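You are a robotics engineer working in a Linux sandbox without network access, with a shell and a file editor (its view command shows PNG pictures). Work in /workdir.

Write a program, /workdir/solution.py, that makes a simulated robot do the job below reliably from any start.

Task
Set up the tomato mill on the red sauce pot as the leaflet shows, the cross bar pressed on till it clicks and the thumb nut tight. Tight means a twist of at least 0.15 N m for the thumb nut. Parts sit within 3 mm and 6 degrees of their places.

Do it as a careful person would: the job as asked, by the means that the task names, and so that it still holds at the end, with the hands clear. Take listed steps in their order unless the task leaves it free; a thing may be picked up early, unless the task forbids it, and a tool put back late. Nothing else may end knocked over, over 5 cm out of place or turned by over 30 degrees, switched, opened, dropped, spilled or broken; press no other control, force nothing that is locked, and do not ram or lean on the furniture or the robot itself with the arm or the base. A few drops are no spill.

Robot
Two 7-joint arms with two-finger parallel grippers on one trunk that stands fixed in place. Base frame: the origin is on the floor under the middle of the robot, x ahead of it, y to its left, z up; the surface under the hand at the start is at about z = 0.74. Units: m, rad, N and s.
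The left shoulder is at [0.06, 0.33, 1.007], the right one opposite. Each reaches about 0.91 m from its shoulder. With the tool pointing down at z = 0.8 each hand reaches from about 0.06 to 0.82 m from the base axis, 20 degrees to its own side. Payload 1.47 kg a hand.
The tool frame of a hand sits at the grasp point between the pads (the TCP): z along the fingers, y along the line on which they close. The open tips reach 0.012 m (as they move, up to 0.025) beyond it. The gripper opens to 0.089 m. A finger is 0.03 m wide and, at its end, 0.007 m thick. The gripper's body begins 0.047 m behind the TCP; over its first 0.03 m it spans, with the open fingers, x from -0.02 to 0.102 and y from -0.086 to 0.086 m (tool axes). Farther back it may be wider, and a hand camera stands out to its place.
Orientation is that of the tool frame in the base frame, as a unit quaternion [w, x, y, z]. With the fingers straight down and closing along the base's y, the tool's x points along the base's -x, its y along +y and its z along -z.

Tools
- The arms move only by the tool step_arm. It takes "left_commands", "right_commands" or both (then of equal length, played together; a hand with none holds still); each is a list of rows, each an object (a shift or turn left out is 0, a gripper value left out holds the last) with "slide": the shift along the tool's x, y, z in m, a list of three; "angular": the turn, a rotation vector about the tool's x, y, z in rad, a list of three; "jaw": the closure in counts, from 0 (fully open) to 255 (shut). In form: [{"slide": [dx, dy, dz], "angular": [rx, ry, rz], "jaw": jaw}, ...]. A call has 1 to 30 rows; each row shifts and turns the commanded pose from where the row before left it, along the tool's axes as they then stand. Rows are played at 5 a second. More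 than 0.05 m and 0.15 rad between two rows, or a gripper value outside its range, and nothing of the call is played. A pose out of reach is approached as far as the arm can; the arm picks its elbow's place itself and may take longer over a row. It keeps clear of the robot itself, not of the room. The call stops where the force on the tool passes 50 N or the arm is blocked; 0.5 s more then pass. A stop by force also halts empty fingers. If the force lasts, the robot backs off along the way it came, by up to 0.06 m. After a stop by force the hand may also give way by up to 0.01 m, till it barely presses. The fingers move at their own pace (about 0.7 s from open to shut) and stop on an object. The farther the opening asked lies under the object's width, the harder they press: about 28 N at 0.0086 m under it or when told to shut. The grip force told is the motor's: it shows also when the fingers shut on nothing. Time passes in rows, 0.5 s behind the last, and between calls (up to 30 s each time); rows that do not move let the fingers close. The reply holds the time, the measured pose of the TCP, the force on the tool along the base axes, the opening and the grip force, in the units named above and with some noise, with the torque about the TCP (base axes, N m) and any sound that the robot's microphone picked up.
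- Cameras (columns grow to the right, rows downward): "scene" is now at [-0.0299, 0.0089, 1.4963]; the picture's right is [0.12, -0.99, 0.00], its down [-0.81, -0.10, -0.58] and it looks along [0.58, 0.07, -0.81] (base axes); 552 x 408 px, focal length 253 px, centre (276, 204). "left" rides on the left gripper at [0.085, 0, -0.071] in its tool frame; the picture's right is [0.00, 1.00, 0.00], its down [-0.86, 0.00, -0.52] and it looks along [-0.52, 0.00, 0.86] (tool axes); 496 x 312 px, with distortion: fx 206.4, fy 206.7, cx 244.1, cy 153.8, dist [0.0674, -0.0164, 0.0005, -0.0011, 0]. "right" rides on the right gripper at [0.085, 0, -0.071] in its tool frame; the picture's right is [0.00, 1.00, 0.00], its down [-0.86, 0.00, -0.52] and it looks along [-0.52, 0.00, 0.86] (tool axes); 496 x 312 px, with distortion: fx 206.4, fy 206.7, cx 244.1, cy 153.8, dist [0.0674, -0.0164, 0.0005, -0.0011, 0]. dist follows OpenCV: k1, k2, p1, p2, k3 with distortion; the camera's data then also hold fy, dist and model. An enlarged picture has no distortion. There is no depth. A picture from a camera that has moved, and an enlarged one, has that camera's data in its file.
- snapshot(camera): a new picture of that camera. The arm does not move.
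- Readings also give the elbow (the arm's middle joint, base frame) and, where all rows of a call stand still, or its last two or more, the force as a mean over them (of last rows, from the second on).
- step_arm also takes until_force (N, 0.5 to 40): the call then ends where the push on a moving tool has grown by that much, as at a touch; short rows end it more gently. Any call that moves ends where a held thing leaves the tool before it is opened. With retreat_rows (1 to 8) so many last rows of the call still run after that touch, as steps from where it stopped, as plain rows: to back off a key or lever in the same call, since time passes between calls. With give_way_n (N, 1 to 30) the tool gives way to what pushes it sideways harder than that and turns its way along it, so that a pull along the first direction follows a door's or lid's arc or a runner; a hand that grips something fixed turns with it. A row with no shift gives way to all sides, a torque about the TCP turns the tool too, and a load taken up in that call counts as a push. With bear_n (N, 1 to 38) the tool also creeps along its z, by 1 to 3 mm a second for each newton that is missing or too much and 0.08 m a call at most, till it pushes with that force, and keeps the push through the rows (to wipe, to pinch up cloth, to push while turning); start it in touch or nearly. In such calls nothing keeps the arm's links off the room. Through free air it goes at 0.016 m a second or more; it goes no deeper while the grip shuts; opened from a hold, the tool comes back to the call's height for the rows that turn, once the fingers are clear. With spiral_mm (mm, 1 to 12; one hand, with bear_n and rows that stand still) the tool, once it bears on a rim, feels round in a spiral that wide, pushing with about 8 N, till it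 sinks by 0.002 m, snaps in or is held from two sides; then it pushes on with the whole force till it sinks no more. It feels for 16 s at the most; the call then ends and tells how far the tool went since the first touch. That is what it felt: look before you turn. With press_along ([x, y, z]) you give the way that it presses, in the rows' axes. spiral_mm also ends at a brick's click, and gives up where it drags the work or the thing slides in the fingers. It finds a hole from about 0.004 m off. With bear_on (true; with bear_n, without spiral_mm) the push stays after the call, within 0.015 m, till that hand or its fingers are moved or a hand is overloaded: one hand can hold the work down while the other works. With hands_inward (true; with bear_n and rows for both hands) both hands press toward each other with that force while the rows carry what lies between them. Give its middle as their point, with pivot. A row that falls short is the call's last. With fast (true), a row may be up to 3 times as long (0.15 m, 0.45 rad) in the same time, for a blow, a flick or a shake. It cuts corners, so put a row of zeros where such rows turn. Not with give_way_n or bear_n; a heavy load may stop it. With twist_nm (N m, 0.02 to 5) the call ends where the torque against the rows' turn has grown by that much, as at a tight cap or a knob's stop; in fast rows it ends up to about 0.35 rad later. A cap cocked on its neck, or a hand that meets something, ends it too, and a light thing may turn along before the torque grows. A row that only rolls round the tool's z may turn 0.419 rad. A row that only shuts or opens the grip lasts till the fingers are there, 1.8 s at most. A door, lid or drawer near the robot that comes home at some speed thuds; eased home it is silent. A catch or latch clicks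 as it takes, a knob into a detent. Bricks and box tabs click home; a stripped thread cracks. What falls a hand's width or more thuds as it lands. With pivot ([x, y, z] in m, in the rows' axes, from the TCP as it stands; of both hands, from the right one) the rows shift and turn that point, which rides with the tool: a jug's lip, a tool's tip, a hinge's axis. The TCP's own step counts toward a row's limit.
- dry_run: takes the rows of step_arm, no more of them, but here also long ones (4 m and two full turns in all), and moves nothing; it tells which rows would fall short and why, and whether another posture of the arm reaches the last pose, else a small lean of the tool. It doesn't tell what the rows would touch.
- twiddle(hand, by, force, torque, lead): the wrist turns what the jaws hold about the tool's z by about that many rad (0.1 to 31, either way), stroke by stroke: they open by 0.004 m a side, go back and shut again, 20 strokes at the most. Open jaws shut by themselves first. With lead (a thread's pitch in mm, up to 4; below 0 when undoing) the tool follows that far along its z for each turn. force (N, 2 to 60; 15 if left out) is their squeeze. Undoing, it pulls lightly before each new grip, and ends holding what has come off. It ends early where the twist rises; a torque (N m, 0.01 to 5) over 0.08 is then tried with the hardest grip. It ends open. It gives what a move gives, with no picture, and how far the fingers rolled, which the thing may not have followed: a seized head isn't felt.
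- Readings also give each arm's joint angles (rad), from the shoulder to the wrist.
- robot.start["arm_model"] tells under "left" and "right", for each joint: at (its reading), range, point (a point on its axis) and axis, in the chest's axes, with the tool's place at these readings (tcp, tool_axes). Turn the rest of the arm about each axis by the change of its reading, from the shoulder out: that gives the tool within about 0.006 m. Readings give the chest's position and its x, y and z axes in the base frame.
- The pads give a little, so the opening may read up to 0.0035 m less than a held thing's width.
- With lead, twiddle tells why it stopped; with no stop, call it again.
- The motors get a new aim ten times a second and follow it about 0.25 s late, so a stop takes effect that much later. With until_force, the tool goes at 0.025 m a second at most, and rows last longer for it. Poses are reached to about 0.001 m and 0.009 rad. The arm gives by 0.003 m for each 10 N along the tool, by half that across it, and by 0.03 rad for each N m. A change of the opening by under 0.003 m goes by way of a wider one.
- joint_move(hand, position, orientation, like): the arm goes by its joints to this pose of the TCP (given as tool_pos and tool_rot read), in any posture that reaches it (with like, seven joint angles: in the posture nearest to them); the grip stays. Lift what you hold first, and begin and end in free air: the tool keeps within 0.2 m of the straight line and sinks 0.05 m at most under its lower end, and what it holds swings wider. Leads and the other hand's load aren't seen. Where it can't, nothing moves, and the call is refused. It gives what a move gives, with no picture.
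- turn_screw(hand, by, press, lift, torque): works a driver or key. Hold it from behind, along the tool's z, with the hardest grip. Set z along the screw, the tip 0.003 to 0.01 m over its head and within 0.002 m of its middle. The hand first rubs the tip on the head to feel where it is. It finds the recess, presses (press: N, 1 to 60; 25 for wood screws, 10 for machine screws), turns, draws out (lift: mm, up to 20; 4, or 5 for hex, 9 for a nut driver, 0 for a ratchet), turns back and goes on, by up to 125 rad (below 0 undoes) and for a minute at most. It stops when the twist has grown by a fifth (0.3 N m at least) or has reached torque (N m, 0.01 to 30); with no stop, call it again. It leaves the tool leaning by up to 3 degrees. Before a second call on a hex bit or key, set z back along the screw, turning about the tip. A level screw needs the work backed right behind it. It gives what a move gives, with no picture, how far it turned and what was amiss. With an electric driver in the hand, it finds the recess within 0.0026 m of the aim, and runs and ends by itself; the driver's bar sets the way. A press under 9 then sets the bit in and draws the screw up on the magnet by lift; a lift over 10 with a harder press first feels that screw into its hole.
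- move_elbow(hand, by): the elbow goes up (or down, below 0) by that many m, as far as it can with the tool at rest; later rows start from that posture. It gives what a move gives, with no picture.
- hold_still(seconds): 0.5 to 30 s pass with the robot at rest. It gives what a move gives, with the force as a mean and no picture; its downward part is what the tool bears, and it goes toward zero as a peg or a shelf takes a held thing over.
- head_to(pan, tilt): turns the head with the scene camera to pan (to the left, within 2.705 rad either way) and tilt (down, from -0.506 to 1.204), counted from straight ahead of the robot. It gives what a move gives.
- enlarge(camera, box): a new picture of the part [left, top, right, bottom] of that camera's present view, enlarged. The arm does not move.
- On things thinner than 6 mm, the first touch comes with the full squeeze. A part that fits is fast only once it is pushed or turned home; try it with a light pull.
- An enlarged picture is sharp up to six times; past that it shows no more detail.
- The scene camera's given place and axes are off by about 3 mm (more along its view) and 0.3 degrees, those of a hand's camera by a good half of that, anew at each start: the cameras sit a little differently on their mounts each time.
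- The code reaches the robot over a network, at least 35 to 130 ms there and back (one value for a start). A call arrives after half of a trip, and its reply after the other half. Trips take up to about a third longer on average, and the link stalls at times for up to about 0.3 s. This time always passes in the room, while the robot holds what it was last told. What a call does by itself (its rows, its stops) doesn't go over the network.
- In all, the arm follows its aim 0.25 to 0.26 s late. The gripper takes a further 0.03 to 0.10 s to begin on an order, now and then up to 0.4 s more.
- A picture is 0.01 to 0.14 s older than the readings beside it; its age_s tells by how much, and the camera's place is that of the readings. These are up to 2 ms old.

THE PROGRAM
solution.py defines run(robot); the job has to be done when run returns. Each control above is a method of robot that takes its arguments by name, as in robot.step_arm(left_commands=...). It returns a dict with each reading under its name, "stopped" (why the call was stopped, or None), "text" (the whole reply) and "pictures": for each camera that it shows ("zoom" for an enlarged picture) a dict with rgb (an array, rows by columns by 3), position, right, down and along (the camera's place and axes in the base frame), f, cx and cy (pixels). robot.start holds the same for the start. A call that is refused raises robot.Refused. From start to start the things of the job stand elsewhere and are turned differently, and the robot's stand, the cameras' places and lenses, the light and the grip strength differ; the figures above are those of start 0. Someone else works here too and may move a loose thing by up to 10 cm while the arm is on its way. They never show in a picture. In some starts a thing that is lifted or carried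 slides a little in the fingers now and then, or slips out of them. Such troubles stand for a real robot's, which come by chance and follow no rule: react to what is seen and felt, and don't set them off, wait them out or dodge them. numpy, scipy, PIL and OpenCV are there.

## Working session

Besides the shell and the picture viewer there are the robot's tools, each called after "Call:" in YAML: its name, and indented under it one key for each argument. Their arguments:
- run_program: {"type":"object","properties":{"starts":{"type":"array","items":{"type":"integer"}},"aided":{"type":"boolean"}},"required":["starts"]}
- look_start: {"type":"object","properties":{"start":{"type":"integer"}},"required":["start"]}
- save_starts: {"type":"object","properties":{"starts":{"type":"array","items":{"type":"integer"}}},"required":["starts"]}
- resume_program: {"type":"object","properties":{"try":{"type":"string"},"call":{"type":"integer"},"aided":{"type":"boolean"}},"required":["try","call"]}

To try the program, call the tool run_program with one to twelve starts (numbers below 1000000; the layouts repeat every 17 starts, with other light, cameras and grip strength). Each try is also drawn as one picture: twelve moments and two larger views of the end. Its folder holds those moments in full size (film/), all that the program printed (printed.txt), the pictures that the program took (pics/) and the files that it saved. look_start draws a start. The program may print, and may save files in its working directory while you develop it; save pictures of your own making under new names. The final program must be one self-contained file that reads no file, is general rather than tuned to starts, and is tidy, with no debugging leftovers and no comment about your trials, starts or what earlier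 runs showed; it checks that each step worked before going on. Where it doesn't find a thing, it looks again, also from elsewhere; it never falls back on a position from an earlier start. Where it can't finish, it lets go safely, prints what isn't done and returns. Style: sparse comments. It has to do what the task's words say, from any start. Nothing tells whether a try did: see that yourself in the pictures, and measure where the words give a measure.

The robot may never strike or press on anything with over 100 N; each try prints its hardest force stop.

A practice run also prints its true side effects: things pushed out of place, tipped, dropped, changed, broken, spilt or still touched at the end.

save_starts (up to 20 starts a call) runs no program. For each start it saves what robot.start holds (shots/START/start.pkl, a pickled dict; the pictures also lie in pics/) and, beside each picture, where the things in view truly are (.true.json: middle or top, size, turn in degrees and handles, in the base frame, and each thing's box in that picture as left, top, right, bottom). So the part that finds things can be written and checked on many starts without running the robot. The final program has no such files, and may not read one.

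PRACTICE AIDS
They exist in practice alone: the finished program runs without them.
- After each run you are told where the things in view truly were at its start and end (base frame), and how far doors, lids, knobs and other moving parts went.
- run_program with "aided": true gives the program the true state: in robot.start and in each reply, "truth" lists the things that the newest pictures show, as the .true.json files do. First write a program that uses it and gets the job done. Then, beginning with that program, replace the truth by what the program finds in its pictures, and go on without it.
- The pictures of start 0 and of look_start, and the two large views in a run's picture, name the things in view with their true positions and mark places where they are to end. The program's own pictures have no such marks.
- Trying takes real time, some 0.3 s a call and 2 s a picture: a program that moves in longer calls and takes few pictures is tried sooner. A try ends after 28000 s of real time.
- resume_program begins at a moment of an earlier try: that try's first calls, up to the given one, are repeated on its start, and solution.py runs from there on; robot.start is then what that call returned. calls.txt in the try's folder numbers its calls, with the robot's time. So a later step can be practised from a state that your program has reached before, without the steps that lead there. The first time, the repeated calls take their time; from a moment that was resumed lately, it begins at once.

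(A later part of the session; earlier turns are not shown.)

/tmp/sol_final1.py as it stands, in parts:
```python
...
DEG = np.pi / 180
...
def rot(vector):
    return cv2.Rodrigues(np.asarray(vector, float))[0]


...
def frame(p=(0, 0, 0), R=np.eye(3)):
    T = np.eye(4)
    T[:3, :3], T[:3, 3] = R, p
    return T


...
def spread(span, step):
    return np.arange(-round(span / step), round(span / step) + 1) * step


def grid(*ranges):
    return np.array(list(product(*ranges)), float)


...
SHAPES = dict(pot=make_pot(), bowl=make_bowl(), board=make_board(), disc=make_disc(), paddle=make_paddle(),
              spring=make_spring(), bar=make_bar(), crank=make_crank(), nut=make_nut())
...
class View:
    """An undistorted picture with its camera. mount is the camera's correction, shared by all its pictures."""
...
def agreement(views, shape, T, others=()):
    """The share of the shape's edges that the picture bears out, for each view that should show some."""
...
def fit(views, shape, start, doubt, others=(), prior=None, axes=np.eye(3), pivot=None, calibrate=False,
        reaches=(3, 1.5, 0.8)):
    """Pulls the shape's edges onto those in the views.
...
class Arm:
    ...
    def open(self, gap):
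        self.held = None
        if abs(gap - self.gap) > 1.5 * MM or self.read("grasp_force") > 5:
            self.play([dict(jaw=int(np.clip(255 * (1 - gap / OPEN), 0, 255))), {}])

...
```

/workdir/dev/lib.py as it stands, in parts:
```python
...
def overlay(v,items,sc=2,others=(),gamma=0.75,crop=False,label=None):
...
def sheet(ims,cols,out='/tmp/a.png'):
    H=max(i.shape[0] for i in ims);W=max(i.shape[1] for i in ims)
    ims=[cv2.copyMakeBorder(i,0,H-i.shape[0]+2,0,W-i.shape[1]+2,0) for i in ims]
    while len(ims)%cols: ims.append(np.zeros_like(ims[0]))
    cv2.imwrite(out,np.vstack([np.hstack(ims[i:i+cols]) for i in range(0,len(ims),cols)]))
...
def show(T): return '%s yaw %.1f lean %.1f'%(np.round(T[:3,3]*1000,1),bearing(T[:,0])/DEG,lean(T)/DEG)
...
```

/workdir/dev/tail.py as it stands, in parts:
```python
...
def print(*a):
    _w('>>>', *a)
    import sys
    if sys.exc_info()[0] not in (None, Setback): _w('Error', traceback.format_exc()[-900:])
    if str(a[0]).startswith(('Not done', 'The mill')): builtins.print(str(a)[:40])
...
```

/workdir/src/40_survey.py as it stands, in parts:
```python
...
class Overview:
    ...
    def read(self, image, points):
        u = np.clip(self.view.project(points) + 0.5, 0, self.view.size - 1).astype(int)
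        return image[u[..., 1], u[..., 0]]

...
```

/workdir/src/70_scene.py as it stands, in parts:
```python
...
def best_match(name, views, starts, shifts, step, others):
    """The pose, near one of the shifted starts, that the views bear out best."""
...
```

View /tmp/a.png

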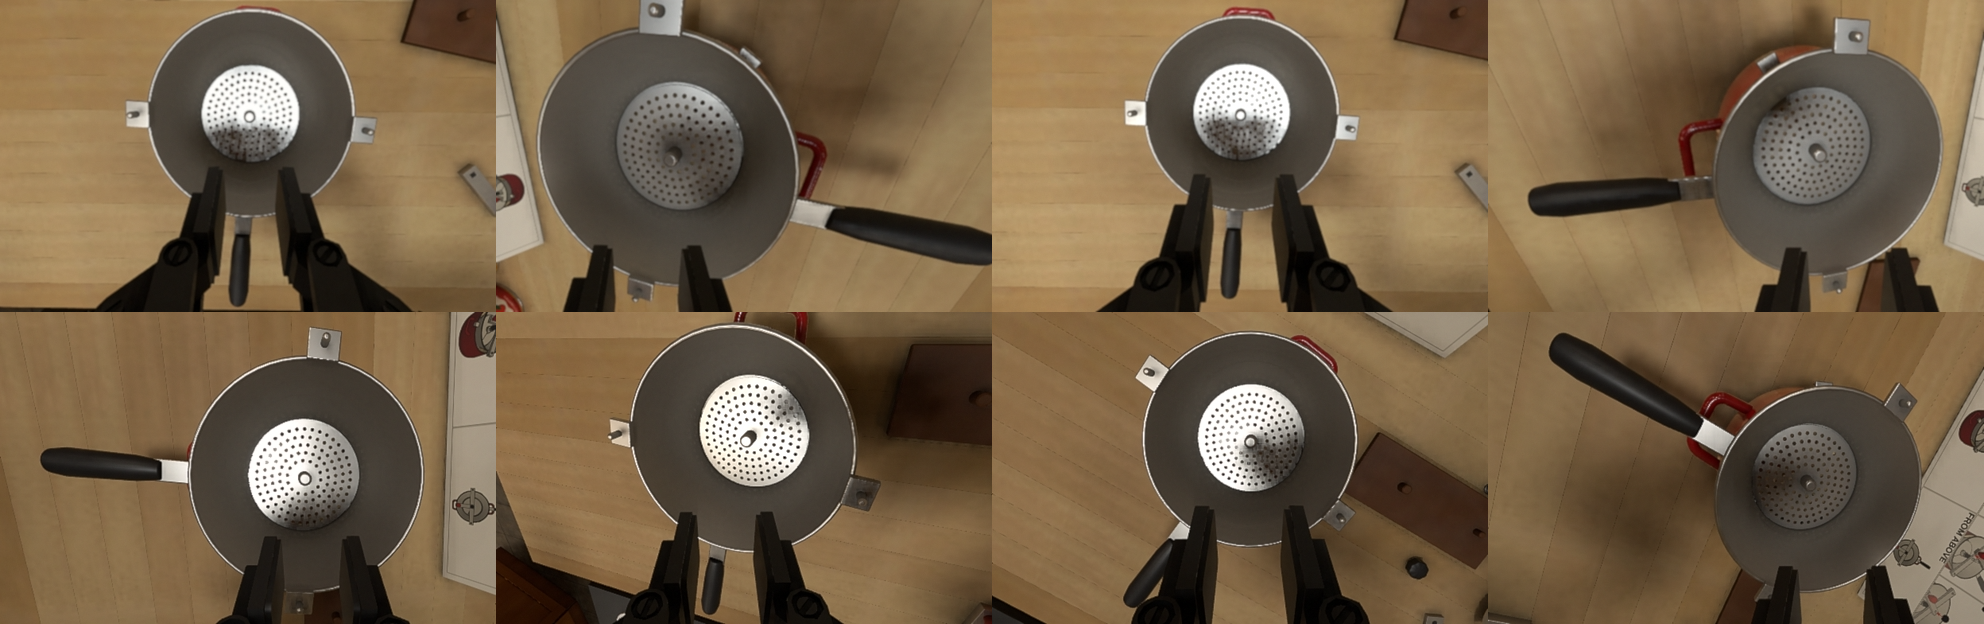

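```bash
cd /workdir; cat src/30_vision.py; cat dev/lib.py; grep -n -B1 -A12 'disc' src/20_shapes.py | head -80
```

```text
# ---------------------------------------------------------------- matching shapes to pictures

def ranges(first, beyond):
    """All whole numbers of the given ranges, each with the index of its range."""
    counts = np.maximum(beyond - first, 0)
    return np.arange(counts.sum()) + np.repeat(beyond - counts.cumsum(), counts), np.repeat(np.arange(len(counts)), counts)


def hidden(points, faces, strips=24):
    """Which points lie behind one of the triangles; both are in camera axes. They are paired strip by strip of the picture."""
    corners = faces.T.copy()
    corners = corners[..., corners[2].min(0) > 0.01]
    u = points.T[:2] / points[:, 2]
    origin = u.min(1, keepdims=True, initial=9)
    scale = strips / ((u - origin).max(initial=0) + 1e-6)
    u, (x, y) = (u - origin) * scale, (corners[:2] / corners[2] - origin[:, None]) * scale
    keys = np.floor(u[1]) * strips + u[0]
    order = keys.argsort()
    strip, j = ranges(y.min(0).clip(0, strips).astype(int), (y.max(0) + 1).clip(0, strips).astype(int))
    i, k = ranges(*(np.searchsorted(keys[order], strip * strips + end.clip(0, strips)[j]) for end in (x.min(0), x.max(0))))
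    i, j = order[i], j[k]
    x, y = x.take(j, 1) - u[0, i], y.take(j, 1) - u[1, i]
    share = x[[1, 2, 0]] * y[[2, 0, 1]] - y[[1, 2, 0]] * x[[2, 0, 1]]
    share /= share.sum(0) + 1e-18
    covers = (share.min(0) > -1e-6) & ((share / corners[2].take(j, 1)).sum(0) * (points[i, 2] - 0.8 * MM) > 1)
    return np.bincount(i[covers], minlength=len(points)) > 0


def disk(radius):
    return cv2.getStructuringElement(cv2.MORPH_ELLIPSE, (2 * radius + 1,) * 2)


def octant(angle):
    """Which of eight directions a line at that angle has."""
    return np.round(angle * 8 / np.pi).astype(int) % 8


def camera_axes(picture):
    return Rotation.from_matrix(np.transpose([picture[key] for key in ("right", "down", "along")])).as_matrix()


class View:
    """An undistorted picture with its camera. mount is the camera's correction, shared by all its pictures."""

    def __init__(self, picture, mount=np.zeros(6), fingers=np.zeros((0, 3, 3))):
        self.rgb, self.mount, self.fingers = picture["rgb"], mount, fingers
        self.f, self.middle = picture["f"], np.array([picture["cx"], picture["cy"]])
        self.size = np.array(self.rgb.shape[1::-1])
        self.nominal = frame(picture["position"], camera_axes(picture))
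        lab = cv2.GaussianBlur(cv2.cvtColor(self.rgb.astype(np.float32) / 255, cv2.COLOR_RGB2Lab), (0, 0), 0.8)
        lab *= np.float32([1, 1.5, 1.5])
        gy, gx = np.gradient(lab, axis=(0, 1))
        self.tensor = np.stack([dot(gx, gx), dot(gx, gy), dot(gy, gy)], -1)
        self.grain = max(4 * np.median(self.tensor[..., 0] + self.tensor[..., 2]), 0.6)
        self.maps = {}

    @property
    def pose(self):
        return self.nominal @ frame(self.mount[:3], rot(self.mount[3:]))

    def pixels(self, local):
        return self.f * local[..., :2] / np.maximum(local[..., 2:], MM) + self.middle

    def project(self, points):
        return self.pixels(place(inv(self.pose), points))

    def on_level(self, pixels, z):
        pose = self.pose
        rays = np.c_[(pixels - self.middle) / self.f, np.ones(len(pixels))] @ pose[:3, :3].T
        return pose[:3, 3] + rays * (z - pose[2, 3]) / rays[:, 2:]

    def shade(self, points):
        """How bright the picture is at the points, against the whole of it."""
        column, row = self.project(points).clip(0, self.size - 1).astype(int).T
        return np.median(self.rgb[row, column].max(1)) / (np.median(self.rgb.max(2)) + 1)

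    def edges(self, shape, T, others=(), cell=4):
        """The visible edge points of a shape at T (in its own frame), and the direction across each in the picture."""
        to_camera = inv(self.pose)
        M = to_camera @ T
        points, across = shape.outline(inv(M)[:3, 3])
        local = place(M, points)
        u = self.pixels(local)
        keep = np.flatnonzero((local[:, 2] > 0.02) & (u > 3).all(1) & (u < self.size - 4).all(1))
        faces = [place(M, shape.faces), place(to_camera, self.fingers)]
        faces += [place(to_camera @ pose, other.faces) for other, pose in others]
        keep = keep[~hidden(local[keep], np.concatenate(faces))]
        keep = keep[np.unique((u[keep] // cell) @ [1, 4096], return_index=True)[1]]
        return points[keep], unit(across[keep] @ M[:2, :3].T)

    def discount(self, things):
        """Blots out the fingers, and the edges that these things account for."""
        blots = np.zeros((8, *self.size[::-1]), np.uint8)
        for shape, T in things:
            points, across = self.edges(shape, T, things, 1)
            column, row = self.project(place(T, points)).round().astype(int).T
            for error in (-0.25, 0, 0.25):
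                blots[octant(bearing(across.T) + error), row, column] = 1
        xx, xy, yy = np.moveaxis(self.tensor, 2, 0)
        blot = np.choose(octant(np.arctan2(2 * xy, xx - yy) / 2), [cv2.dilate(b, disk(4)) for b in blots])
        for corners in self.project(self.fingers).clip(-9999, 9999).astype(np.int32):
            cv2.fillConvexPoly(blot, corners, 1)
        self.tensor[blot > 0], self.maps = 0, {}

    def peaks(self, u, across, reach):
        """Offsets and strengths (0 to 1) of the edges that cross each point's normal within reach pixels."""
        steps = np.arange(-np.ceil(reach) - 1, np.ceil(reach) + 1.1, 0.5)
        along = across[:, ::-1] * [1, -1]
        grid = u[:, None, None] + steps[:, None, None] * across[:, None, None] + [[-1.5], [0], [1.5]] * along[:, None, None]
        samples = cv2.remap(self.tensor, grid.reshape(len(u), -1, 2).astype(np.float32), None, cv2.INTER_LINEAR)
        xx, xy, yy = np.moveaxis(samples[:, ::3] + samples[:, 1::3] + samples[:, 2::3], 2, 0) / 3
        nx, ny = across[:, :1], across[:, 1:]
        energy = xx * nx * nx + 2 * xy * nx * ny + yy * ny * ny
        g = np.sqrt(np.maximum(energy - 4 * (xx + yy - energy), 0))
        a, b, c = g[:, :-2], g[:, 1:-1], g[:, 2:]
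        peak = (b > a) & (b >= c)
        return steps[1:-1] + peak * 0.25 * (a - c) / np.minimum(a - 2 * b + c, -1e-6), peak * b * b / (b * b + self.grain)

    def edge_maps(self, blur):
        """For eight directions, how strong an edge of that direction lies within blur pixels."""
        if blur not in self.maps:
            xx, xy, yy = np.moveaxis(self.tensor, 2, 0)
            energy, angle = np.hypot(xx - yy, 2 * xy), np.arctan2(2 * xy, xx - yy)
            strength = 255 * energy / (energy + 3 * self.grain)
            maps = [np.uint8(strength * np.maximum(np.cos(angle - np.float32(a)), 0) ** 2) for a in around(8)]
            self.maps[blur] = np.stack([cv2.blur(cv2.dilate(m, disk(blur)), (blur | 1,) * 2) for m in maps])
        return self.maps[blur]

    def sweep(self, shape, T, shifts, blur, greed=0.0):
        """How well the shape's edges are matched at each shift from T; with greed, a pose counts more for showing more."""
        points, across = self.edges(shape, T, (), 2 * blur)
        if len(points) < 8:
            return np.zeros(len(shifts))
        every = slice(None, None, len(points) // 150 + 1)
        pose = self.pose
        x, y, z = np.float32(place(inv(pose) @ T, points[every]).T[:, None]) + np.float32((shifts @ pose[:3, :3]).T[..., None])
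        zoom = np.float32(self.f) / np.maximum(z, MM)
        column, row = ((v * zoom + np.float32(middle + 0.5)).clip(0, int(size) - 1).astype(np.int32)
                       for v, middle, size in zip((x, y), self.middle, self.size))
        strengths = self.edge_maps(blur).take((octant(bearing(across[every].T)) * self.size[1] + row) * self.size[0] + column)
        return strengths.mean(1) / 255 * len(points) ** greed


def agreement(views, shape, T, others=()):
    """The share of the shape's edges that the picture bears out, for each view that should show some."""
    shares = []
    for view in views:
        points, across = view.edges(shape, T, others)
        if len(points) >= 8:
            local = place(inv(view.pose) @ T, points)
            slack = np.hypot(0.8, 0.35 * MM * view.f / local[:, 2:])
            offsets, strengths = view.peaks(view.pixels(local), across, 2 * slack.max())
            shares.append((strengths * np.exp(-0.5 * (offsets / slack) ** 2)).max(1).mean())
    return np.array(shares or [0.0])


def fit(views, shape, start, doubt, others=(), prior=None, axes=np.eye(3), pivot=None, calibrate=False,
        reaches=(3, 1.5, 0.8)):
    """Pulls the shape's edges onto those in the views.

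    doubt is how far the pose may be from prior: three shifts and three turns about pivot, along the given axes.
    With calibrate, the mount of the views' camera is fitted too.
    """
    T, prior, mount = start, start if prior is None else prior, views[0].mount
    pivot = shape.centre if pivot is None else pivot
    stiffness = np.zeros((12, 12))
    stiffness[:6, :6] = np.kron(np.eye(2), axes) @ np.diag(np.array(doubt) ** -2.0) @ np.kron(np.eye(2), axes.T)
    stiffness[6:, 6:] = np.diag(np.repeat([1.5 * MM, 0.005], 3) ** -2.0)
    for reach in reaches:
        found = []
        for view in views:
            points, across = view.edges(shape, T, others)
            if len(points):
                local = place(inv(view.pose) @ T, points)
                pixel = np.median(local[:, 2]) / view.f
                window, u = max(2, reach * MM / pixel), view.pixels(local)
                offsets, strengths = view.peaks(u, across, window)
                found.append((view, points, across, dot(u, across)[:, None] + offsets, strengths, window, pixel))
        for narrowing in (0.7, 0.55, 0.45, 0.35, 0.3):
            centre = place(T, pivot)
            H = stiffness.copy()
            g = stiffness @ np.r_[place(prior, pivot) - centre, rotvec(prior @ inv(T)), -mount]
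            for view, points, across, targets, strengths, window, pixel in found:
                pose, world = view.pose, place(T, points)
                local = place(inv(pose), world)
                misses = targets - dot(view.pixels(local), across)[:, None]
                weights = strengths / (1 + (misses / (window * narrowing)) ** 2) ** 2
                best = np.arange(len(points)), weights.argmax(1)
                slope = np.c_[across, -dot(across, local[:, :2]) / local[:, 2]] * view.f / local[:, 2:]
                pull = slope @ pose[:3, :3].T
                J = np.c_[pull, np.cross(world - centre, pull), -slope * calibrate, np.cross(slope, local) * calibrate]
                w = weights[best] / (2 ** 2 + (0.6 * MM / pixel) ** 2)
                H += (J.T * w) @ J
                g += (J.T * w) @ misses[best]
            step = np.linalg.solve(H, g)
            T = frame(centre + step[:3], rot(step[3:6])) @ shifted(T, -centre)
            if calibrate:
                mount += step[6:]
    return T


def scan(views, shape, starts, shifts, step, keep=4, greed=0.0, floor=None):
    """The best few of the starting poses, each moved by the shift that suits the views best and keeps it over the floor."""
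    distances = [norm(place(starts[0], shape.centre) - view.pose[:3, 3]) for view in views]
    blurs = [int(np.clip(0.6 * step * view.f / d + 0.5, 2, 7)) for view, d in zip(views, distances)]
    trials = []
    for T in starts:
        free = shifts
        if floor:
            points = place(T, shape.hull[::len(shape.hull) // 40]) + shifts[:, None]
            free = shifts[(points[..., 2] > floor(points) - step).all(1)]
        if len(free):
            scores = sum(view.sweep(shape, T, free, blur, greed) for view, blur in zip(views, blurs))
            trials.append((scores.max(), shifted(T, free[scores.argmax()])))
    return [T for _, T in sorted(trials, key=lambda trial: -trial[0])[:keep]] or starts[:1]


def rummage(views, shape, others, spots, step, floor):
    """Poses, best first, of a part that has fallen any way round among the others, its middle near one of the spots."""
    for view in views:
        view.discount(others)
    random, middle = np.random.default_rng(), spots.mean(0)
    turns = random.normal(size=(int(np.clip(30000 * shape.radius, 350, 2000)), 4))
    turns[::3, :2] *= 0.3
    turns = Rotation.from_quat(turns).as_matrix()
    best = scan(views, shape, [frame(middle - R @ shape.centre, R) for R in turns], spots - middle, step, 30, 0.5, floor)
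    for step, keep in ((0.8 * step, 20), (0.5 * step, 12), (0.35 * step, 8)):
        starts = list(best)
        for T, trial in product(best, range(24)):
            roll = rot(random.normal(0, 0.8) * X * (trial % 3 == 1) + random.normal(0, 1.2 * step / shape.radius, 3))
            starts.append(T @ spin(random.uniform(0, TURN) * (trial % 3 == 2)) @ frame(shape.centre - roll @ shape.centre, roll))
        best = scan(views, shape, starts, grid(*[spread(2 * step, step)] * 3), step, keep, 0.5, floor)
    best = [fit(views, shape, T, [0.01, 0.01, 0.01, 0.2, 0.2, 0.2], others, reaches=(5, 3, 2, 1)) for T in best]
    return sorted(best, key=lambda T: -agreement(views, shape, T, others).mean())


import glob,pickle,sys,json,time,os
for _f in sorted(glob.glob('/workdir/src/[1-8]*.py')): exec(compile(open(_f).read(),_f,'exec'))
np.set_printoptions(precision=4,suppress=True,linewidth=160)
def from_truth(t):
    n=t['name'].split()[-1]; y=t['yaw']*DEG; c=np.array(t['centre'],float); c[2]=t['foot_top_z'][0]
    if n=='bowl': y+=TURN/4; c-=0.052*heading(y)
    if n=='crank': c-=0.041*heading(y)
    return frame(c,rot(y*Z))
def tdict(tr): return {t['name'].split()[-1]:t for t in (tr.values() if isinstance(tr,dict) else tr)}
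def overlay(v,items,sc=2,others=(),gamma=0.75,crop=False,label=None):
    im=cv2.resize(v.rgb[...,::-1],None,fx=sc,fy=sc,interpolation=cv2.INTER_CUBIC); im=(255*(im/255.)**gamma).astype(np.uint8); us=[]
    for sh,T in items:
        p,a=v.edges(sh,T,others)
        if not len(p): continue
        u=(v.project(place(T,p))+.5)*sc-.5; us.append(u)
        for x in np.round(u).astype(int): cv2.circle(im,tuple(x),0 if sc<1.9 else 1,(0,255,0),-1)
    if crop and us:
        u=np.vstack(us); lo=np.maximum(u.min(0)-25,0).astype(int); hi=(u.max(0)+25).astype(int); im=im[lo[1]:hi[1],lo[0]:hi[0]].copy()
    if label: cv2.putText(im,label,(3,13),0,0.45,(0,255,255),1)
    return im
def sheet(ims,cols,out='/tmp/a.png'):
    H=max(i.shape[0] for i in ims);W=max(i.shape[1] for i in ims)
    ims=[cv2.copyMakeBorder(i,0,H-i.shape[0]+2,0,W-i.shape[1]+2,0) for i in ims]
    while len(ims)%cols: ims.append(np.zeros_like(ims[0]))
    cv2.imwrite(out,np.vstack([np.hstack(ims[i:i+cols]) for i in range(0,len(ims),cols)]))
def survey_data(k): return pickle.load(open(glob.glob('/workdir/runs/00[89]_start%d/survey.pkl'%(k+17))[0],'rb'))
def tcp(o,h='right'):
    q=o[h+'_tool_rot']; return frame(o[h+'_tool_pos'],Rotation.from_quat([*q[1:],q[0]]).as_matrix())
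def show(T): return '%s yaw %.1f lean %.1f'%(np.round(T[:3,3]*1000,1),bearing(T[:,0])/DEG,lean(T)/DEG)
def tune(make,theta,steps,groups,rounds=4):
    """groups: [views,T,doubt,calibrate]"""
    def val(th):
        S=make(**th); return sum(agreement(g[0],S,g[1]).sum() for g in groups)/sum(len(g[0]) for g in groups)
    for r in range(rounds):
        S=make(**theta)
        for g in groups: g[1]=fit(g[0],S,g[1],g[2],calibrate=g[3],reaches=(2,1,.7))
        for k in steps:
            d=np.array([-3,-2,-1,0,1,2,3])*steps[k]*(1 if r<2 else .5); v=[val({**theta,k:theta[k]+x}) for x in d]
            v=np.convolve(np.pad(v,1,'edge'),[.2,.6,.2],'valid'); theta[k]=round(float(theta[k]+d[np.argmax(v)]),2)
        print(round(val(theta),4),theta,flush=True)
    return make(**theta)
def logged(r): return pickle.load(open('/workdir/runs/'+r+'/log.pkl','rb'))
def recs(r):
    f=open(glob.glob('/workdir/runs/'+r+'*/rec.pkl')[0],'rb'); out=[]
    while True:
        try: out.append(pickle.load(f))
        except EOFError: return out
def views_of(rec,mount=None):
    m=rec['views'][0]['mount'].copy() if mount is None else mount; out=[]
    for d in rec['views']:
        R=d['nominal']; out.append(View(dict(rgb=cv2.imdecode(d['png'],1),f=d['f'],cx=d['middle'][0],cy=d['middle'][1],position=R[:3,3],right=R[:3,0],down=R[:3,1],along=R[:3,2]),m,d['fingers']))
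    return out
122-
123:def make_disc():
124-    s = Shape(2.5)
125-    s.lathe([(0, 0), (58, 0), (58, 3), (7, 3)], METAL, 32)
126-    s.lathe([(7, 3), (7, 20), (5, 22), (0, 22)], METAL)
127-    return s.finish()
128-
129-
130-def make_paddle():
131-    s = Shape(2)
132-    s.lathe([(7, 0), (12, 0), (12, 26.5), (10.7, 28), (4.9, 28)], METAL)
133-    s.lathe([(4.9, 28), (4.9, 40.3), (10.8, 40.3), (10.8, 42.8), (4.9, 42.8), (4.9, 95), (0, 95)], METAL)
134-    s.prism(oblong(-3.5, 3.5, -3.5, 3.5), 95, 106, METAL)
135-    s.lathe([(2.85, 106), (2.85, 119), (2, 120), (0, 120)], METAL, 10)
--
188-
189:SHAPES = dict(pot=make_pot(), bowl=make_bowl(), board=make_board(), disc=make_disc(), paddle=make_paddle(),
190-              spring=make_spring(), bar=make_bar(), crank=make_crank(), nut=make_nut())
191-
192-
```

```bash
cd /workdir; cat dev/tail.py; cat runs/045_start305/pics/126_zoom.json | head -c 900
```

```text
# ================= dev logging
import pickle, time, traceback, builtins, os
_LOG = open('log.txt', 'w'); _TR = {}; _REC = []; _J = []
def _w(*a):
    _LOG.write(('%.0f ' % _J[0].readings['t'] if _J else '') + ' '.join(str(x) for x in a) + '\n'); _LOG.flush()
def print(*a):
    _w('>>>', *a)
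    import sys
    if sys.exc_info()[0] not in (None, Setback): _w('Error', traceback.format_exc()[-900:])
    if str(a[0]).startswith(('Not done', 'The mill')): builtins.print(str(a)[:40])
def _show(T): return '(%.1f,%.1f,%.1f) y%.1f l%.1f' % (*(T[:3, 3] * 1000), bearing(T[:, 0]) / DEG, lean(T) / DEG)
def _err(name, T):
    t = _TR.get(name)
    if not t: return ''
    y = t['yaw'] * DEG; c = np.array(t['centre'], float); m = place(T, SHAPES[name].centre)
    if name == 'bowl': y += TURN / 4; c -= 0.052 * heading(y); m = place(T, 0.04 * Z)
    if name == 'crank': c -= 0.041 * heading(y); m = place(T, 0.02 * Z)
    dy = wrap(bearing(T[:, 0]) - y, np.pi if name in ('pot', 'bar') else TURN) / DEG if name in ('pot', 'bowl', 'paddle', 'bar', 'crank') else 0
    return 'ERR(%.1f,%.1f,%.1f) dy%.1f tilt%d' % (*(m - c)[:2] * 1000, (place(T, SHAPES[name].hull)[:, 2].min() - t['foot_top_z'][0]) * 1000, dy, t['tilt'])
class _Proxy:
    def __init__(s, r): s._r = r; s.start = r.start; s.Refused = r.Refused; s.n = 0
    def __getattr__(s, k):
        f = getattr(s._r, k)
        def g(**kw):
            s.n += 1
            try: o = f(**kw)
            except s.Refused as e: s.n -= 1; _w('REFUSED', k, str(e)[:200]); raise
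            for t in o.get('truth', []) if o.get('pictures') else []: _TR[t['name'].split()[-1]] = t
            extra = [l[:150] for l in o['text'].split('\n') if not l.startswith(('t:', 'left', 'right', 'chest', 'head', 'taken', 'stops so', 'zoom', 'scene', 'truth'))]
            if k not in ('enlarge', 'snapshot'):
                h = kw.get('hand') or ('left' if 'left_commands' in kw else 'right')
                _LOG.write('    #%d %s %s t%.1f p%s F%s M%s gap %.1f q3 %.2f %s\n' % (s.n, k, h[0], o['t'], np.round(np.array(o[h + '_tool_pos']) * 1000, 1).tolist(), o[h + '_wrist_force'], o[h + '_wrist_torque'], o[h + '_finger_gap'] * 1000, o[h + '_joint angles'][2], extra or ''))
                if _J and _J[0].wall is not None and k in ('step_arm', 'joint_move'):
                    a = getattr(_J[0], h); c = a.chain.links(np.array([o[h + '_joint angles']]))[0][:, 1].min() - LINK - _J[0].wall
                    if c < 0.008: _w('NEARWALL %.1f' % (c * 1000))
                    if k == 'joint_move' and abs(np.array(o[h + '_joint angles']) - kw['like']).max() > 0.15: _w('POSTURE', np.round(kw['like'], 2), o[h + '_joint angles'])
            return o
        return g
def _vd(v): return dict(png=cv2.imencode('.png', v.rgb)[1], f=v.f, middle=v.middle, nominal=v.nominal, mount=v.mount.copy(), fingers=v.fingers)
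def _rec(kind, **k):
    _REC.append(dict(kind=kind, t=_J[0].readings['t'], truth=dict(_TR), **k)); pickle.dump(_REC[-1], open('rec.pkl', 'ab'))
def _wrap(cls, name, after=None, before=None):
    f = getattr(cls, name)
    def g(self, *a, **k):
        t = time.process_time(); ctx = before(self, *a, **k) if before else None
        try: r = f(self, *a, **k)
        except Setback as e:
            if after: after(self, e, ctx, time.process_time() - t, *a, **k)
            raise
        if after: after(self, r, ctx, time.process_time() - t, *a, **k)
        return r
    setattr(cls, name, g)
_AG = []; _agreement = agreement
def agreement(views, shape, T, others=()):
    r = _agreement(views, shape, T, others); _AG.append((r, T, views)); del _AG[:-8]; return r
def _after_match(s, r, ctx, dt, arm, name, views, starts, shifts, step):
    sh, T, _ = _AG[-1]
    _w('MATCH#%d' % len(_REC), name, 'FAIL' if isinstance(r, Setback) else 'ok', np.round(sh, 2), _show(T), _err(name, T), 'cpu%.0f' % dt, np.round(arm.mount * 1000, 1) if len(views) > 2 else '')
    _rec('match', name=name, views=[_vd(v) for v in views], guess=ctx.get(name), T=T, things=ctx, fitted=list(s.fitted), nstarts=len(starts))
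_wrap(Scene, 'match', _after_match, lambda s, *a: dict(s.things))
def _after_hand(s, r, ctx, dt, arm):
    name, G = ctx; T = arm.pose @ arm.grasp; d = arm.grasp @ inv(G); pv = (TIP - 0.008) * Z
    _w('HAND#%d' % len(_REC), name, 'FAIL' if isinstance(r, Setback) else 'ok', [round(float(a[0][0]), 2) for a in _AG[-4:]], 'd', np.round((place(d, pv) - pv) * 1000, 1), np.round(rotvec(d) / DEG, 1), _show(T), _err(name, T), 'cpu%.0f' % dt)
    _rec('hand', name=name, views=[_vd(v) for v in _AG[-1][2]], guess=arm.pose @ G, T=T, tool=arm.pose, things=dict(s.things))
_wrap(Scene, 'look_in_hand', _after_hand, lambda s, arm: (arm.held, arm.grasp.copy()))
def _after_last(label):
    def f(s, r, ctx, dt, arm, name, *a):
        sh, T, views = _AG[-1]; nm = name if label == 'GRASP' else 'pot' if name == 'bowl' else 'bowl'
        _w(label + '#%d' % len(_REC), nm, r if isinstance(r, Setback) else 'ok' if r is None or np.allclose(r, np.eye(4)) else 'MOVED', np.round(sh, 2), _show(T), _err(nm, T), 'gap %.1f' % (arm.gap * 1000))
        _rec(label, name=nm, views=[_vd(views[-1])], T=T, tool=arm.pose, things=dict(s.things))
    return f
_wrap(Job, 'grasp', _after_last('GRASP')); _wrap(Job, 'check_base', _after_last('BASE'))
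_wrap(Job, 'holds', lambda s, r, c, dt, arm, name, T, m=False: (not r or dt > 5) and _w('HOLDS', name, m, len(r), 'cpu%.0f' % dt))
def _after_plan(s, r, ctx, dt, arm, name, holds, goals, rise):
    makeshift = rise == 0.06
    if not holds: return
    if r: P = r[0] @ inv(r[1]); _w('PLAN', name, 'makeshift' * makeshift, 'tilt %.0f pitch %.0f yaw %.0f gap %.0f q' % (np.arccos(-P[2, 2]) / DEG, np.arccos(np.clip(-r[1][2, 2], -1, 1)) / DEG, bearing(P[:, 0]) / DEG, r[3] * 1000), np.round(r[4], 2), 'cpu%.0f' % dt)
    else: _w('PLAN', name, 'makeshift' * makeshift, 'NONE cpu%.0f' % dt)
_wrap(Job, 'plan', _after_plan)
def _after_route(s, r, ctx, dt, goal, q, ob):
    if r[0] > 6 or dt > 6:
        _w('ROUTE#%d cpu%.0f cost %.0f stops %d held %s from %s to %s' % (len(_REC), dt, r[0], len(r[1]), s.held, _show(s.aim), _show(goal)))
        _rec('route', name=s.side, q0=s.read('joint angles'), aim=s.aim, goal=goal, q=q, wall=ob.wall, cloud=ob.cloud.astype('f4'), held=s.held, grasp=s.grasp, gap=s.gap)
_wrap(Arm, 'route', _after_route)
_wrap(Scene, 'survey', lambda s, r, c, dt: _w('SURVEY', np.round(s.table, 3), 'cpu%.0f' % dt, *['\n      %s %s %s' % (n, _show(T), _err(n, T)) for n, T in s.things.items()]))
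_wrap(Scene, 'measure_wall', lambda s, r, c, dt: _w('WALL %.4f' % s.wall))
_wrap(Scene, 'sightings', lambda s, r, c, dt, o, n: (_w('SIGHT#%d' % len(_REC), n, [_show(T) + _err(n, T) for T in r], 'cpu%.0f' % dt), _rec('sight', name=n, views=[_vd(o.view)], things=dict(s.things), table=s.table, backdrop=s.backdrop, T=r[0] if r else np.eye(4))))
for _n in ('install', 'put_on', 'insert', 'click', 'set_aside', 'rake', 'turn_over', 'from_above', 'bring_pot', 'drag', 'tighten', 'centre', 'back_off'):
    _wrap(Scene if _n == 'from_above' else Job, _n, None, lambda s, *a, _n=_n: _w('--', _n, *[x for x in a if isinstance(x, str)], 'call', s.robot.n))
_wrap(Job, 'persist', None, lambda s, step, *a: pickle.dump(dict(n=s.robot.n, step=(step.__name__, *a), mounts=(s.left.mount, s.right.mount), **{k: getattr(s, k) for k in ('things', 'fitted', 'table', 'wall', 'fixtures', 'backdrop')}), open('state.pkl', 'ab')))
_init = Scene.__init__
_RESUME = None
def _init2(s, robot):
    if _RESUME:
        import base64, zlib
        st, start = pickle.loads(zlib.decompress(base64.b64decode(_RESUME))); now = robot.start; robot.start = start; robot.n = st['n']
    _init(s, robot); _J.append(s)
    if _RESUME:
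        s.readings.update(now); s.left.aim, s.right.aim = s.left.pose, s.right.pose
        s.left.mount[:], s.right.mount[:] = st['mounts']
        for k in ('things', 'fitted', 'table', 'wall', 'fixtures', 'backdrop'): setattr(s, k, st[k])
        _p = s.persist; go = []
        def persist(step, *a):
            go.append(1)
            return _p(step, *a) if len(go) > st['idx'] else True
        s.persist = persist
Scene.__init__ = _init2
_DROPS = {}
_TODO = []
def _drop(s, arm, name, where):
    if '%s-%s' % (name, where) not in _TODO: return
    _TODO.remove('%s-%s' % (name, where)); g = np.random.default_rng(); R = rot(g.uniform(0, 0.45 if where == 'table' else 0.2) * heading(g.uniform(0, TURN)))
    if where == 'table': d = 0.05 * unit((s.things['pot'] - arm.aim)[:3, 3] * [1, 1, 0]) * 0 + g.uniform(0.06, 0.14) * Z
    else: d = g.uniform(0.03 * (name != 'bowl'), 0.065) * heading(bearing((arm.chain.shoulder - arm.aim[:3, 3])) + g.uniform(-1, 1)) + 0.02 * Z
    _w('DROP', name, where, np.round(d * 1000)); arm.shift(d); arm.slide(frame(arm.aim[:3, 3], R @ arm.aim[:3, :3])); arm.open(arm.width + 0.015); arm.shut()
    raise Setback('the %s was let fall' % name)
_wrap(Job, 'put_on', None, lambda s, arm, name: _drop(s, arm, name, 'table'))
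_wrap(Job, 'check_base', None, lambda s, arm, name: _drop(s, arm, name, 'mill'))
_fh = Scene.from_head
Scene.from_head = lambda s: (s.park(s.left), s.park(s.right), s.from_above())[2] if 'above' in _TODO else _fh(s)
def _flip(s, arm, name):
    if name == 'bar' and 'flip' in _TODO: _TODO.remove('flip'); arm.shift(0.15 * Z); s.turn_over(); raise Setback('flipped')
_wrap(Job, 'put_on', None, _flip)
_persist = Job.persist
Job.persist = lambda s, step, *a: False if s.fitted and 'stop-' + s.fitted[-1] in _TODO else _persist(s, step, *a)
_rummage = rummage
def rummage(views, shape, others, spots, step, floor):
    t = time.process_time(); V = [_vd(v) for v in views]; r = _rummage(views, shape, others, spots, step, floor); n = [k for k in SHAPES if SHAPES[k] is shape][0]
    _w('RUMMAGE#%d' % len(_REC), n, len(spots), np.round(_agreement(views, shape, r[0], others), 2), _show(r[0]), _err(n, r[0]), 'cpu%.0f' % (time.process_time() - t))
    _rec('rummage', name=n, views=V, T=r[0], things=dict(_J[0].things), spots=spots, step=step); return r
_run = run
def run(robot):
    try: _run(_Proxy(robot))
    except Exception: _w(traceback.format_exc()); builtins.print(traceback.format_exc()[-700:])
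    import resource; _w('END cpu %.0f rss %d' % (time.process_time(), resource.getrusage(0).ru_maxrss // 1000), *['\n      %s %s' % (n, {k: t[k] for k in ('centre', 'yaw', 'tilt', 'foot_top_z')}) for n, t in _TR.items()])
{"position": [0.5544, 0.0789, 1.1047], "right": [0.0021, -1.0, -0.0062], "down": [-0.9817, -0.0033, 0.1907], "along": [-0.1907, 0.0057, -0.9816], "f": 647.9, "cx": 247.9, "cy": 238.8, "age_s": 0.024}
```

```bash
cd /workdir; export OMP_NUM_THREADS=1 OPENBLAS_NUM_THREADS=1; rm -f /tmp/a.png; cat > /tmp/t1.py <<'EOF'
exec(open('/workdir/dev/lib.py').read())
def load(k,n,mount,run='045'):
    b=f'/workdir/runs/{run}_start{k}/pics/{n:03d}_zoom'
    d=json.load(open(b+'.json')); d['rgb']=cv2.imread(b+'.png')[...,::-1].copy()
    return View(d,mount)
if __name__=='__main__':
  ims=[]
  for k,nb,nd,c,yaw in ((305,(127,130,132,135),[(126,129),(137,139,142,144)],(0.532,0.08),176),(306,(130,133,135,137),[(129,132),(140,142,144,146)],(0.591,0.064),173)):
    mount=np.zeros(6)
    vb=[load(k,n,mount) for n in nb]
    B=frame([*c,0.804],rot(yaw*DEG*Z))
    B=fit(vb,SHAPES['bowl'],B,[0.01,0.01,0.0002,0.003,0.003,0.2],calibrate=True,reaches=(6,4,3,2,1.5,1,.8))
    print(k,'bowl',show(B),agreement(vb,SHAPES['bowl'],B),mount)
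    D=B@frame(0.004*Z); others=[(SHAPES['bowl'],B)]
    for ns in nd:
        v=[load(k,n,mount) for n in ns]
        shifts = grid(spread(0.008, 0.002), spread(0.008, 0.002), spread(0.006, 0.003))
        T=best_match('disc',v,[D],shifts,0.002,others)
        print(' at seat',agreement(v,SHAPES['disc'],D,others),'best',show(T),agreement(v,SHAPES['disc'],T,others))
        for x in v[:2]: ims.append(overlay(x,[(SHAPES['disc'],T)],sc=1.5,others=others,crop=True,gamma=1))
  sheet(ims,4)
EOF
python3 /tmp/t1.py
```

```text
305 bowl [532.1  78.8 804.1] yaw 176.2 lean 0.0 [0.6975 0.6067 0.7238 0.6748] [-0.0009 -0.0007  0.0037 -0.0013 -0.002  -0.0012]
 at seat [0.3274 0.5332] best [532.3  79.7 808.3] yaw 170.4 lean 0.4 [0.562  0.7679]
 at seat [0.3536 0.5522 0.315  0.5529] best [532.7  79.6 808.8] yaw 175.5 lean 1.1 [0.5304 0.7318 0.5633 0.7591]
306 bowl [592.   64.8 804. ] yaw 173.5 lean 0.1 [0.7165 0.7141 0.7397 0.6148] [ 0.     -0.0007 -0.0004  0.0022  0.0006 -0.0002]
 at seat [0.3774 0.4865] best [591.1  64.3 806.5] yaw 175.3 lean 1.3 [0.3332 0.7611]
 at seat [0.4764 0.6426 0.3424 0.5525] best [591.5  63.9 809.1] yaw -178.9 lean 0.7 [0.51   0.75   0.6072 0.6911]
```

View /tmp/a.png

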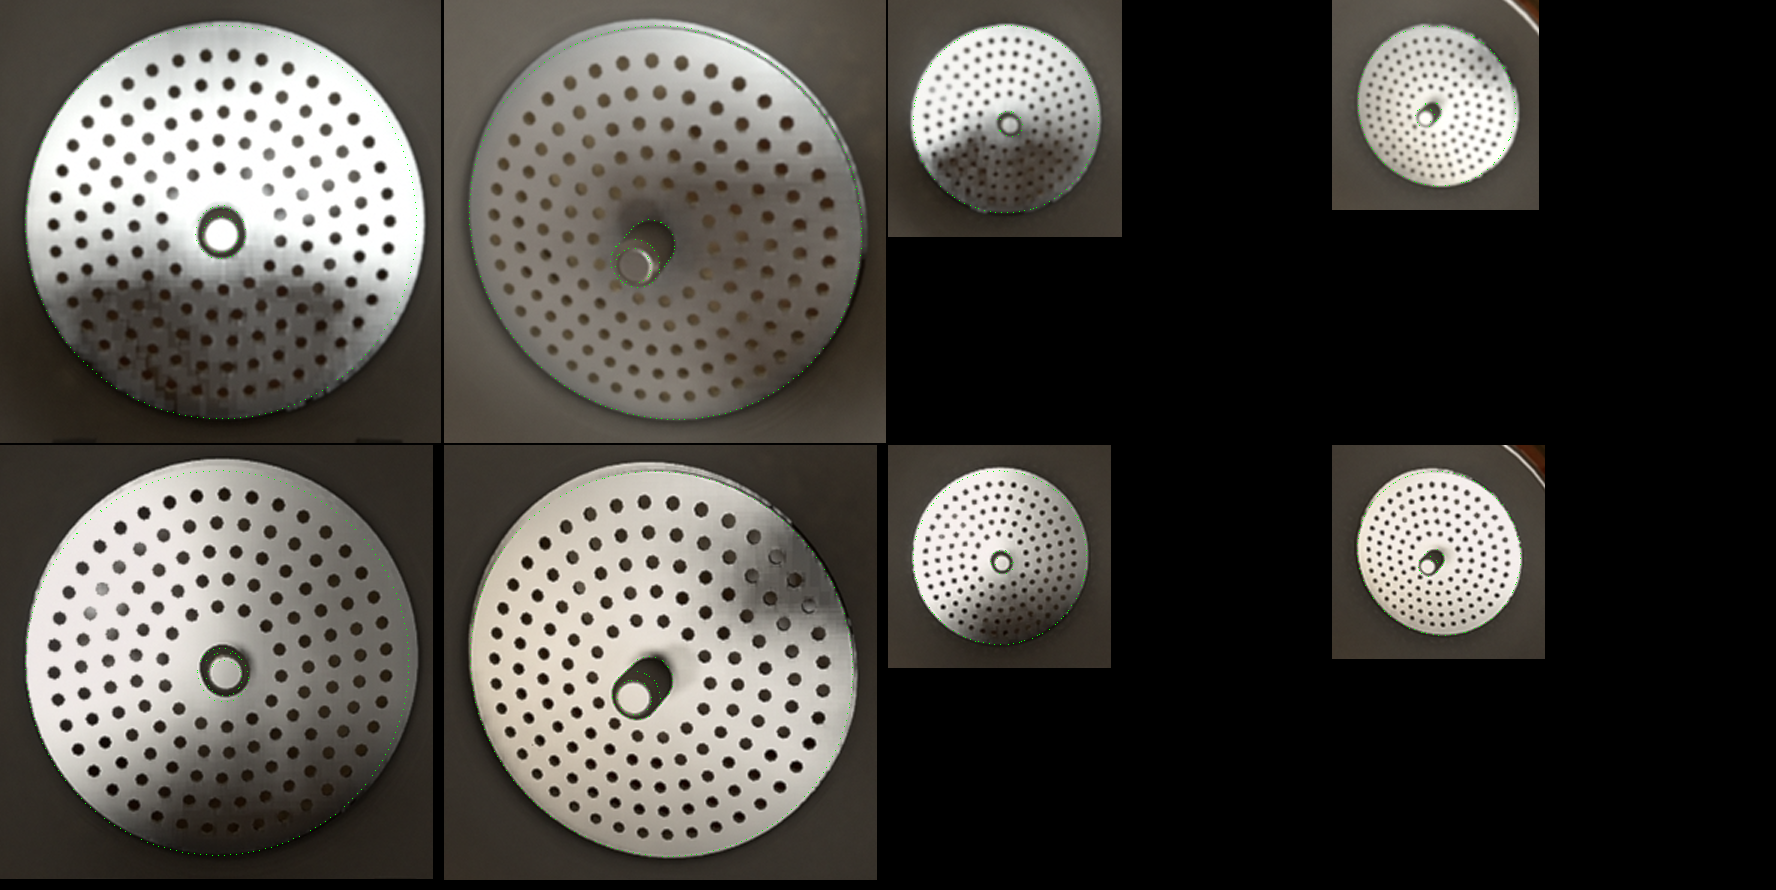

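```bash
cd /workdir; export OMP_NUM_THREADS=1 OPENBLAS_NUM_THREADS=1; rm -f /tmp/a.png; sed -n 85,121p src/20_shapes.py; grep -n -A22 'def settled' src/*.py | cut -d- -f3- | cut -c1-140; grep -n -A6 'def aloft' src/*.py | cut -c1-160; sed -n 60,92p runs/045_start305/calls.txt | tr '\n' ';'; ls runs/045_start306/pics | grep png | sed -n 24,40p | tr '\n' ' '; sed -n 60,92p runs/045_start306/calls.txt | grep enlarge| tr '\n' ';'
```

```text
        facing = dot(eye - self.links[..., :3], self.links[..., 3:])
        turning = facing[:, 0] * facing[:, 1] < 0
        (a, b), facing = self.links[turning].swapaxes(0, 1), facing[turning]
        t = facing[:, :1] / (facing[:, :1] - facing[:, 1:])
        mix = a + t * (b - a)
        bulge = t * (1 - t) / 2 * dot((b - a)[:, :3], (b - a)[:, 3:])[:, None]
        points, tangents = self.creases.swapaxes(0, 1)
        return (np.vstack([mix[:, :3] + bulge * unit(mix[:, 3:]), points]),
                unit(np.vstack([mix[:, 3:], np.cross(tangents, points - eye)])))


def make_pot():
    s = Shape(5)
    s.skin(np.array([ring(r, z, 40) for r, z in ((0, 0), (70, 0), (81.5, 2.5), (89, 25.2), (89.9, 99.2))]), MIXED)
    s.tube(ring(87.6, 99.2, 96), 1.6, RED)
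    grip = np.array([[84, -30.3, 70], [105.6, -25.8, 71.4], [110.6, -24.5, 71.7], [114.3, -20.8, 72], [115.6, -15.8, 72]])
    for angle in around(2):
        s.tube(place(spin(angle), np.vstack([grip, grip[::-1] * [1, -1, 1]])), 4.5, RED)
    return s.finish()


def make_bowl():
    s = Shape(3.5)
    s.lathe([(53.6, 3.7), (59.6, 3.7)], METAL, 40)
    s.skin(np.array([ring(r, z, 40) for r, z in ((60.6, 0), (60.6, 13), (94.8, 76.7))]), METAL)
    s.tube(ring(94.8, 77.7, 128), 1.05, METAL)
    for side in (1, -1):
        s.prism(oblong(-11.6, 11.6, 93 * side, 113 * side), 78, 83, METAL)
        s.lathe([(3, 83), (3, 94), (2.6, 95.5), (1.5, 96.6), (0, 97)], METAL, 10, frame([0, 103 * side, 0]))
    for angle in (60, 180, 300):
        s.prism(oblong(75, 98.5, -7.8, 7.8), 36.2, 38, METAL, spin(angle * DEG))
        s.prism(oblong(96.7, 98.5, -7.8, 7.8), 29, 36.2, METAL, spin(angle * DEG))
    s.prism(oblong(92, 118.4, -8.5, 8.5), 68.7, 70.7, METAL)
    s.lathe([(0, 118.4), (8.4, 118.4), (10.4, 150), (11, 185), (10.5, 196), (8, 201), (0, 202.5)], BLACK, 12,
            frame([0, 0, 69.7], rot(Y * TURN / 4)))
    return s.finish()

src/40_survey.py:58:def settled(name, T):
    """For a part seen at T: the pose to expect, and how freely a fit may shift and turn it from there."""
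    hull = SHAPES[name].hull
    heights = place(T, hull)[:, 2]
    if aloft(name, T):
        return T, [0.01, 0.01, 0.004, 0.05, 0.05, 0.3]
    if name not in ("pot", "bowl", "board") and heights.min() > TABLE + 0.005:
        return T, [0.01, 0.01, 0.003, 0.1, 0.1, 0.5]
    if name == "paddle" or np.ptp(heights - hull[:, 2]) > dict(pot=1, bowl=0.06).get(name, 0.006):
        return shifted(T, (TABLE - heights.min()) * Z), [0.01, 0.01, 0.001, 0.1, 0.1, 0.5]
    return frame([*T[:2, 3], TABLE], rot(bearing(T[:, 0]) * Z)), [0.01, 0.01, 0.0002, 0.003, 0.003, 0.3]


def ramp(values, zero, one):
    return np.clip((values - zero) / (one - zero), 0, 1)


class Overview:
    """A wide view of the table, in which the things are looked for by colour and outline."""

    # A spot on each thing that shows its colour from every side (mm).
    SPOTS = dict(pot=((115, 0, 72), RED), bowl=((165, 0, 70), BLACK), board=((15, 0, 12), BROWN), disc=((0, 0, 3), METAL),
                 paddle=((0, 0, 20), METAL), bar=((20, 0, 8), METAL), crank=((80, 0, 37), RED), nut=((0, 0, 12), BLACK),
src/40_survey.py:53:def aloft(name, T):
src/40_survey.py-54-    """Whether a part at T is up on the pot or the mill, not down on the table."""
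src/40_survey.py-55-    return place(T, SHAPES[name].hull)[:, 2].min() > TABLE + 0.024
src/40_survey.py-56-
src/40_survey.py-57-
src/40_survey.py-58-def settled(name, T):
src/40_survey.py-59-    """For a part seen at T: the pose to expect, and how freely a fit may shift and turn it from there."""
60 118.8 s step_arm;61 120.8 s step_arm;62 123.0 s joint_move;63 123.1 s enlarge;64 126.2 s joint_move;65 126.2 s enlarge;66 131.4 s joint_move;67 134.1 s joint_move;68 134.1 s enlarge;69 137.2 s joint_move;70 137.2 s enlarge;71 140.9 s joint_move;72 143.8 s joint_move;73 143.8 s enlarge;74 148.3 s joint_move;75 148.3 s enlarge;76 159.2 s joint_move;77 159.3 s enlarge;78 162.2 s joint_move;79 162.3 s enlarge;80 165.6 s step_arm;81 166.9 s joint_move;82 166.9 s enlarge;83 167.8 s step_arm;84 171.6 s step_arm;85 173.0 s step_arm;86 174.9 s step_arm;87 175.0 s enlarge;88 178.2 s joint_move;89 179.6 s joint_move;90 179.7 s enlarge;91 180.2 s enlarge;92 181.6 s step_arm;056_zoom.png 057_zoom.png 061_zoom.png 079_zoom.png 081_zoom.png 085_zoom.png 087_zoom.png 091_zoom.png 093_zoom.png 096_zoom.png 098_zoom.png 101_zoom.png 107_zoom.png 111_zoom.png 112_zoom.png 115_zoom.png 129_zoom.png 65 132.4 s enlarge;67 135.7 s enlarge;70 143.1 s enlarge;72 146.2 s enlarge;75 152.8 s enlarge;77 157.3 s enlarge;79 170.0 s enlarge;81 173.4 s enlarge;84 178.2 s enlarge;89 186.2 s enlarge;92 192.0 s enlarge;
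```

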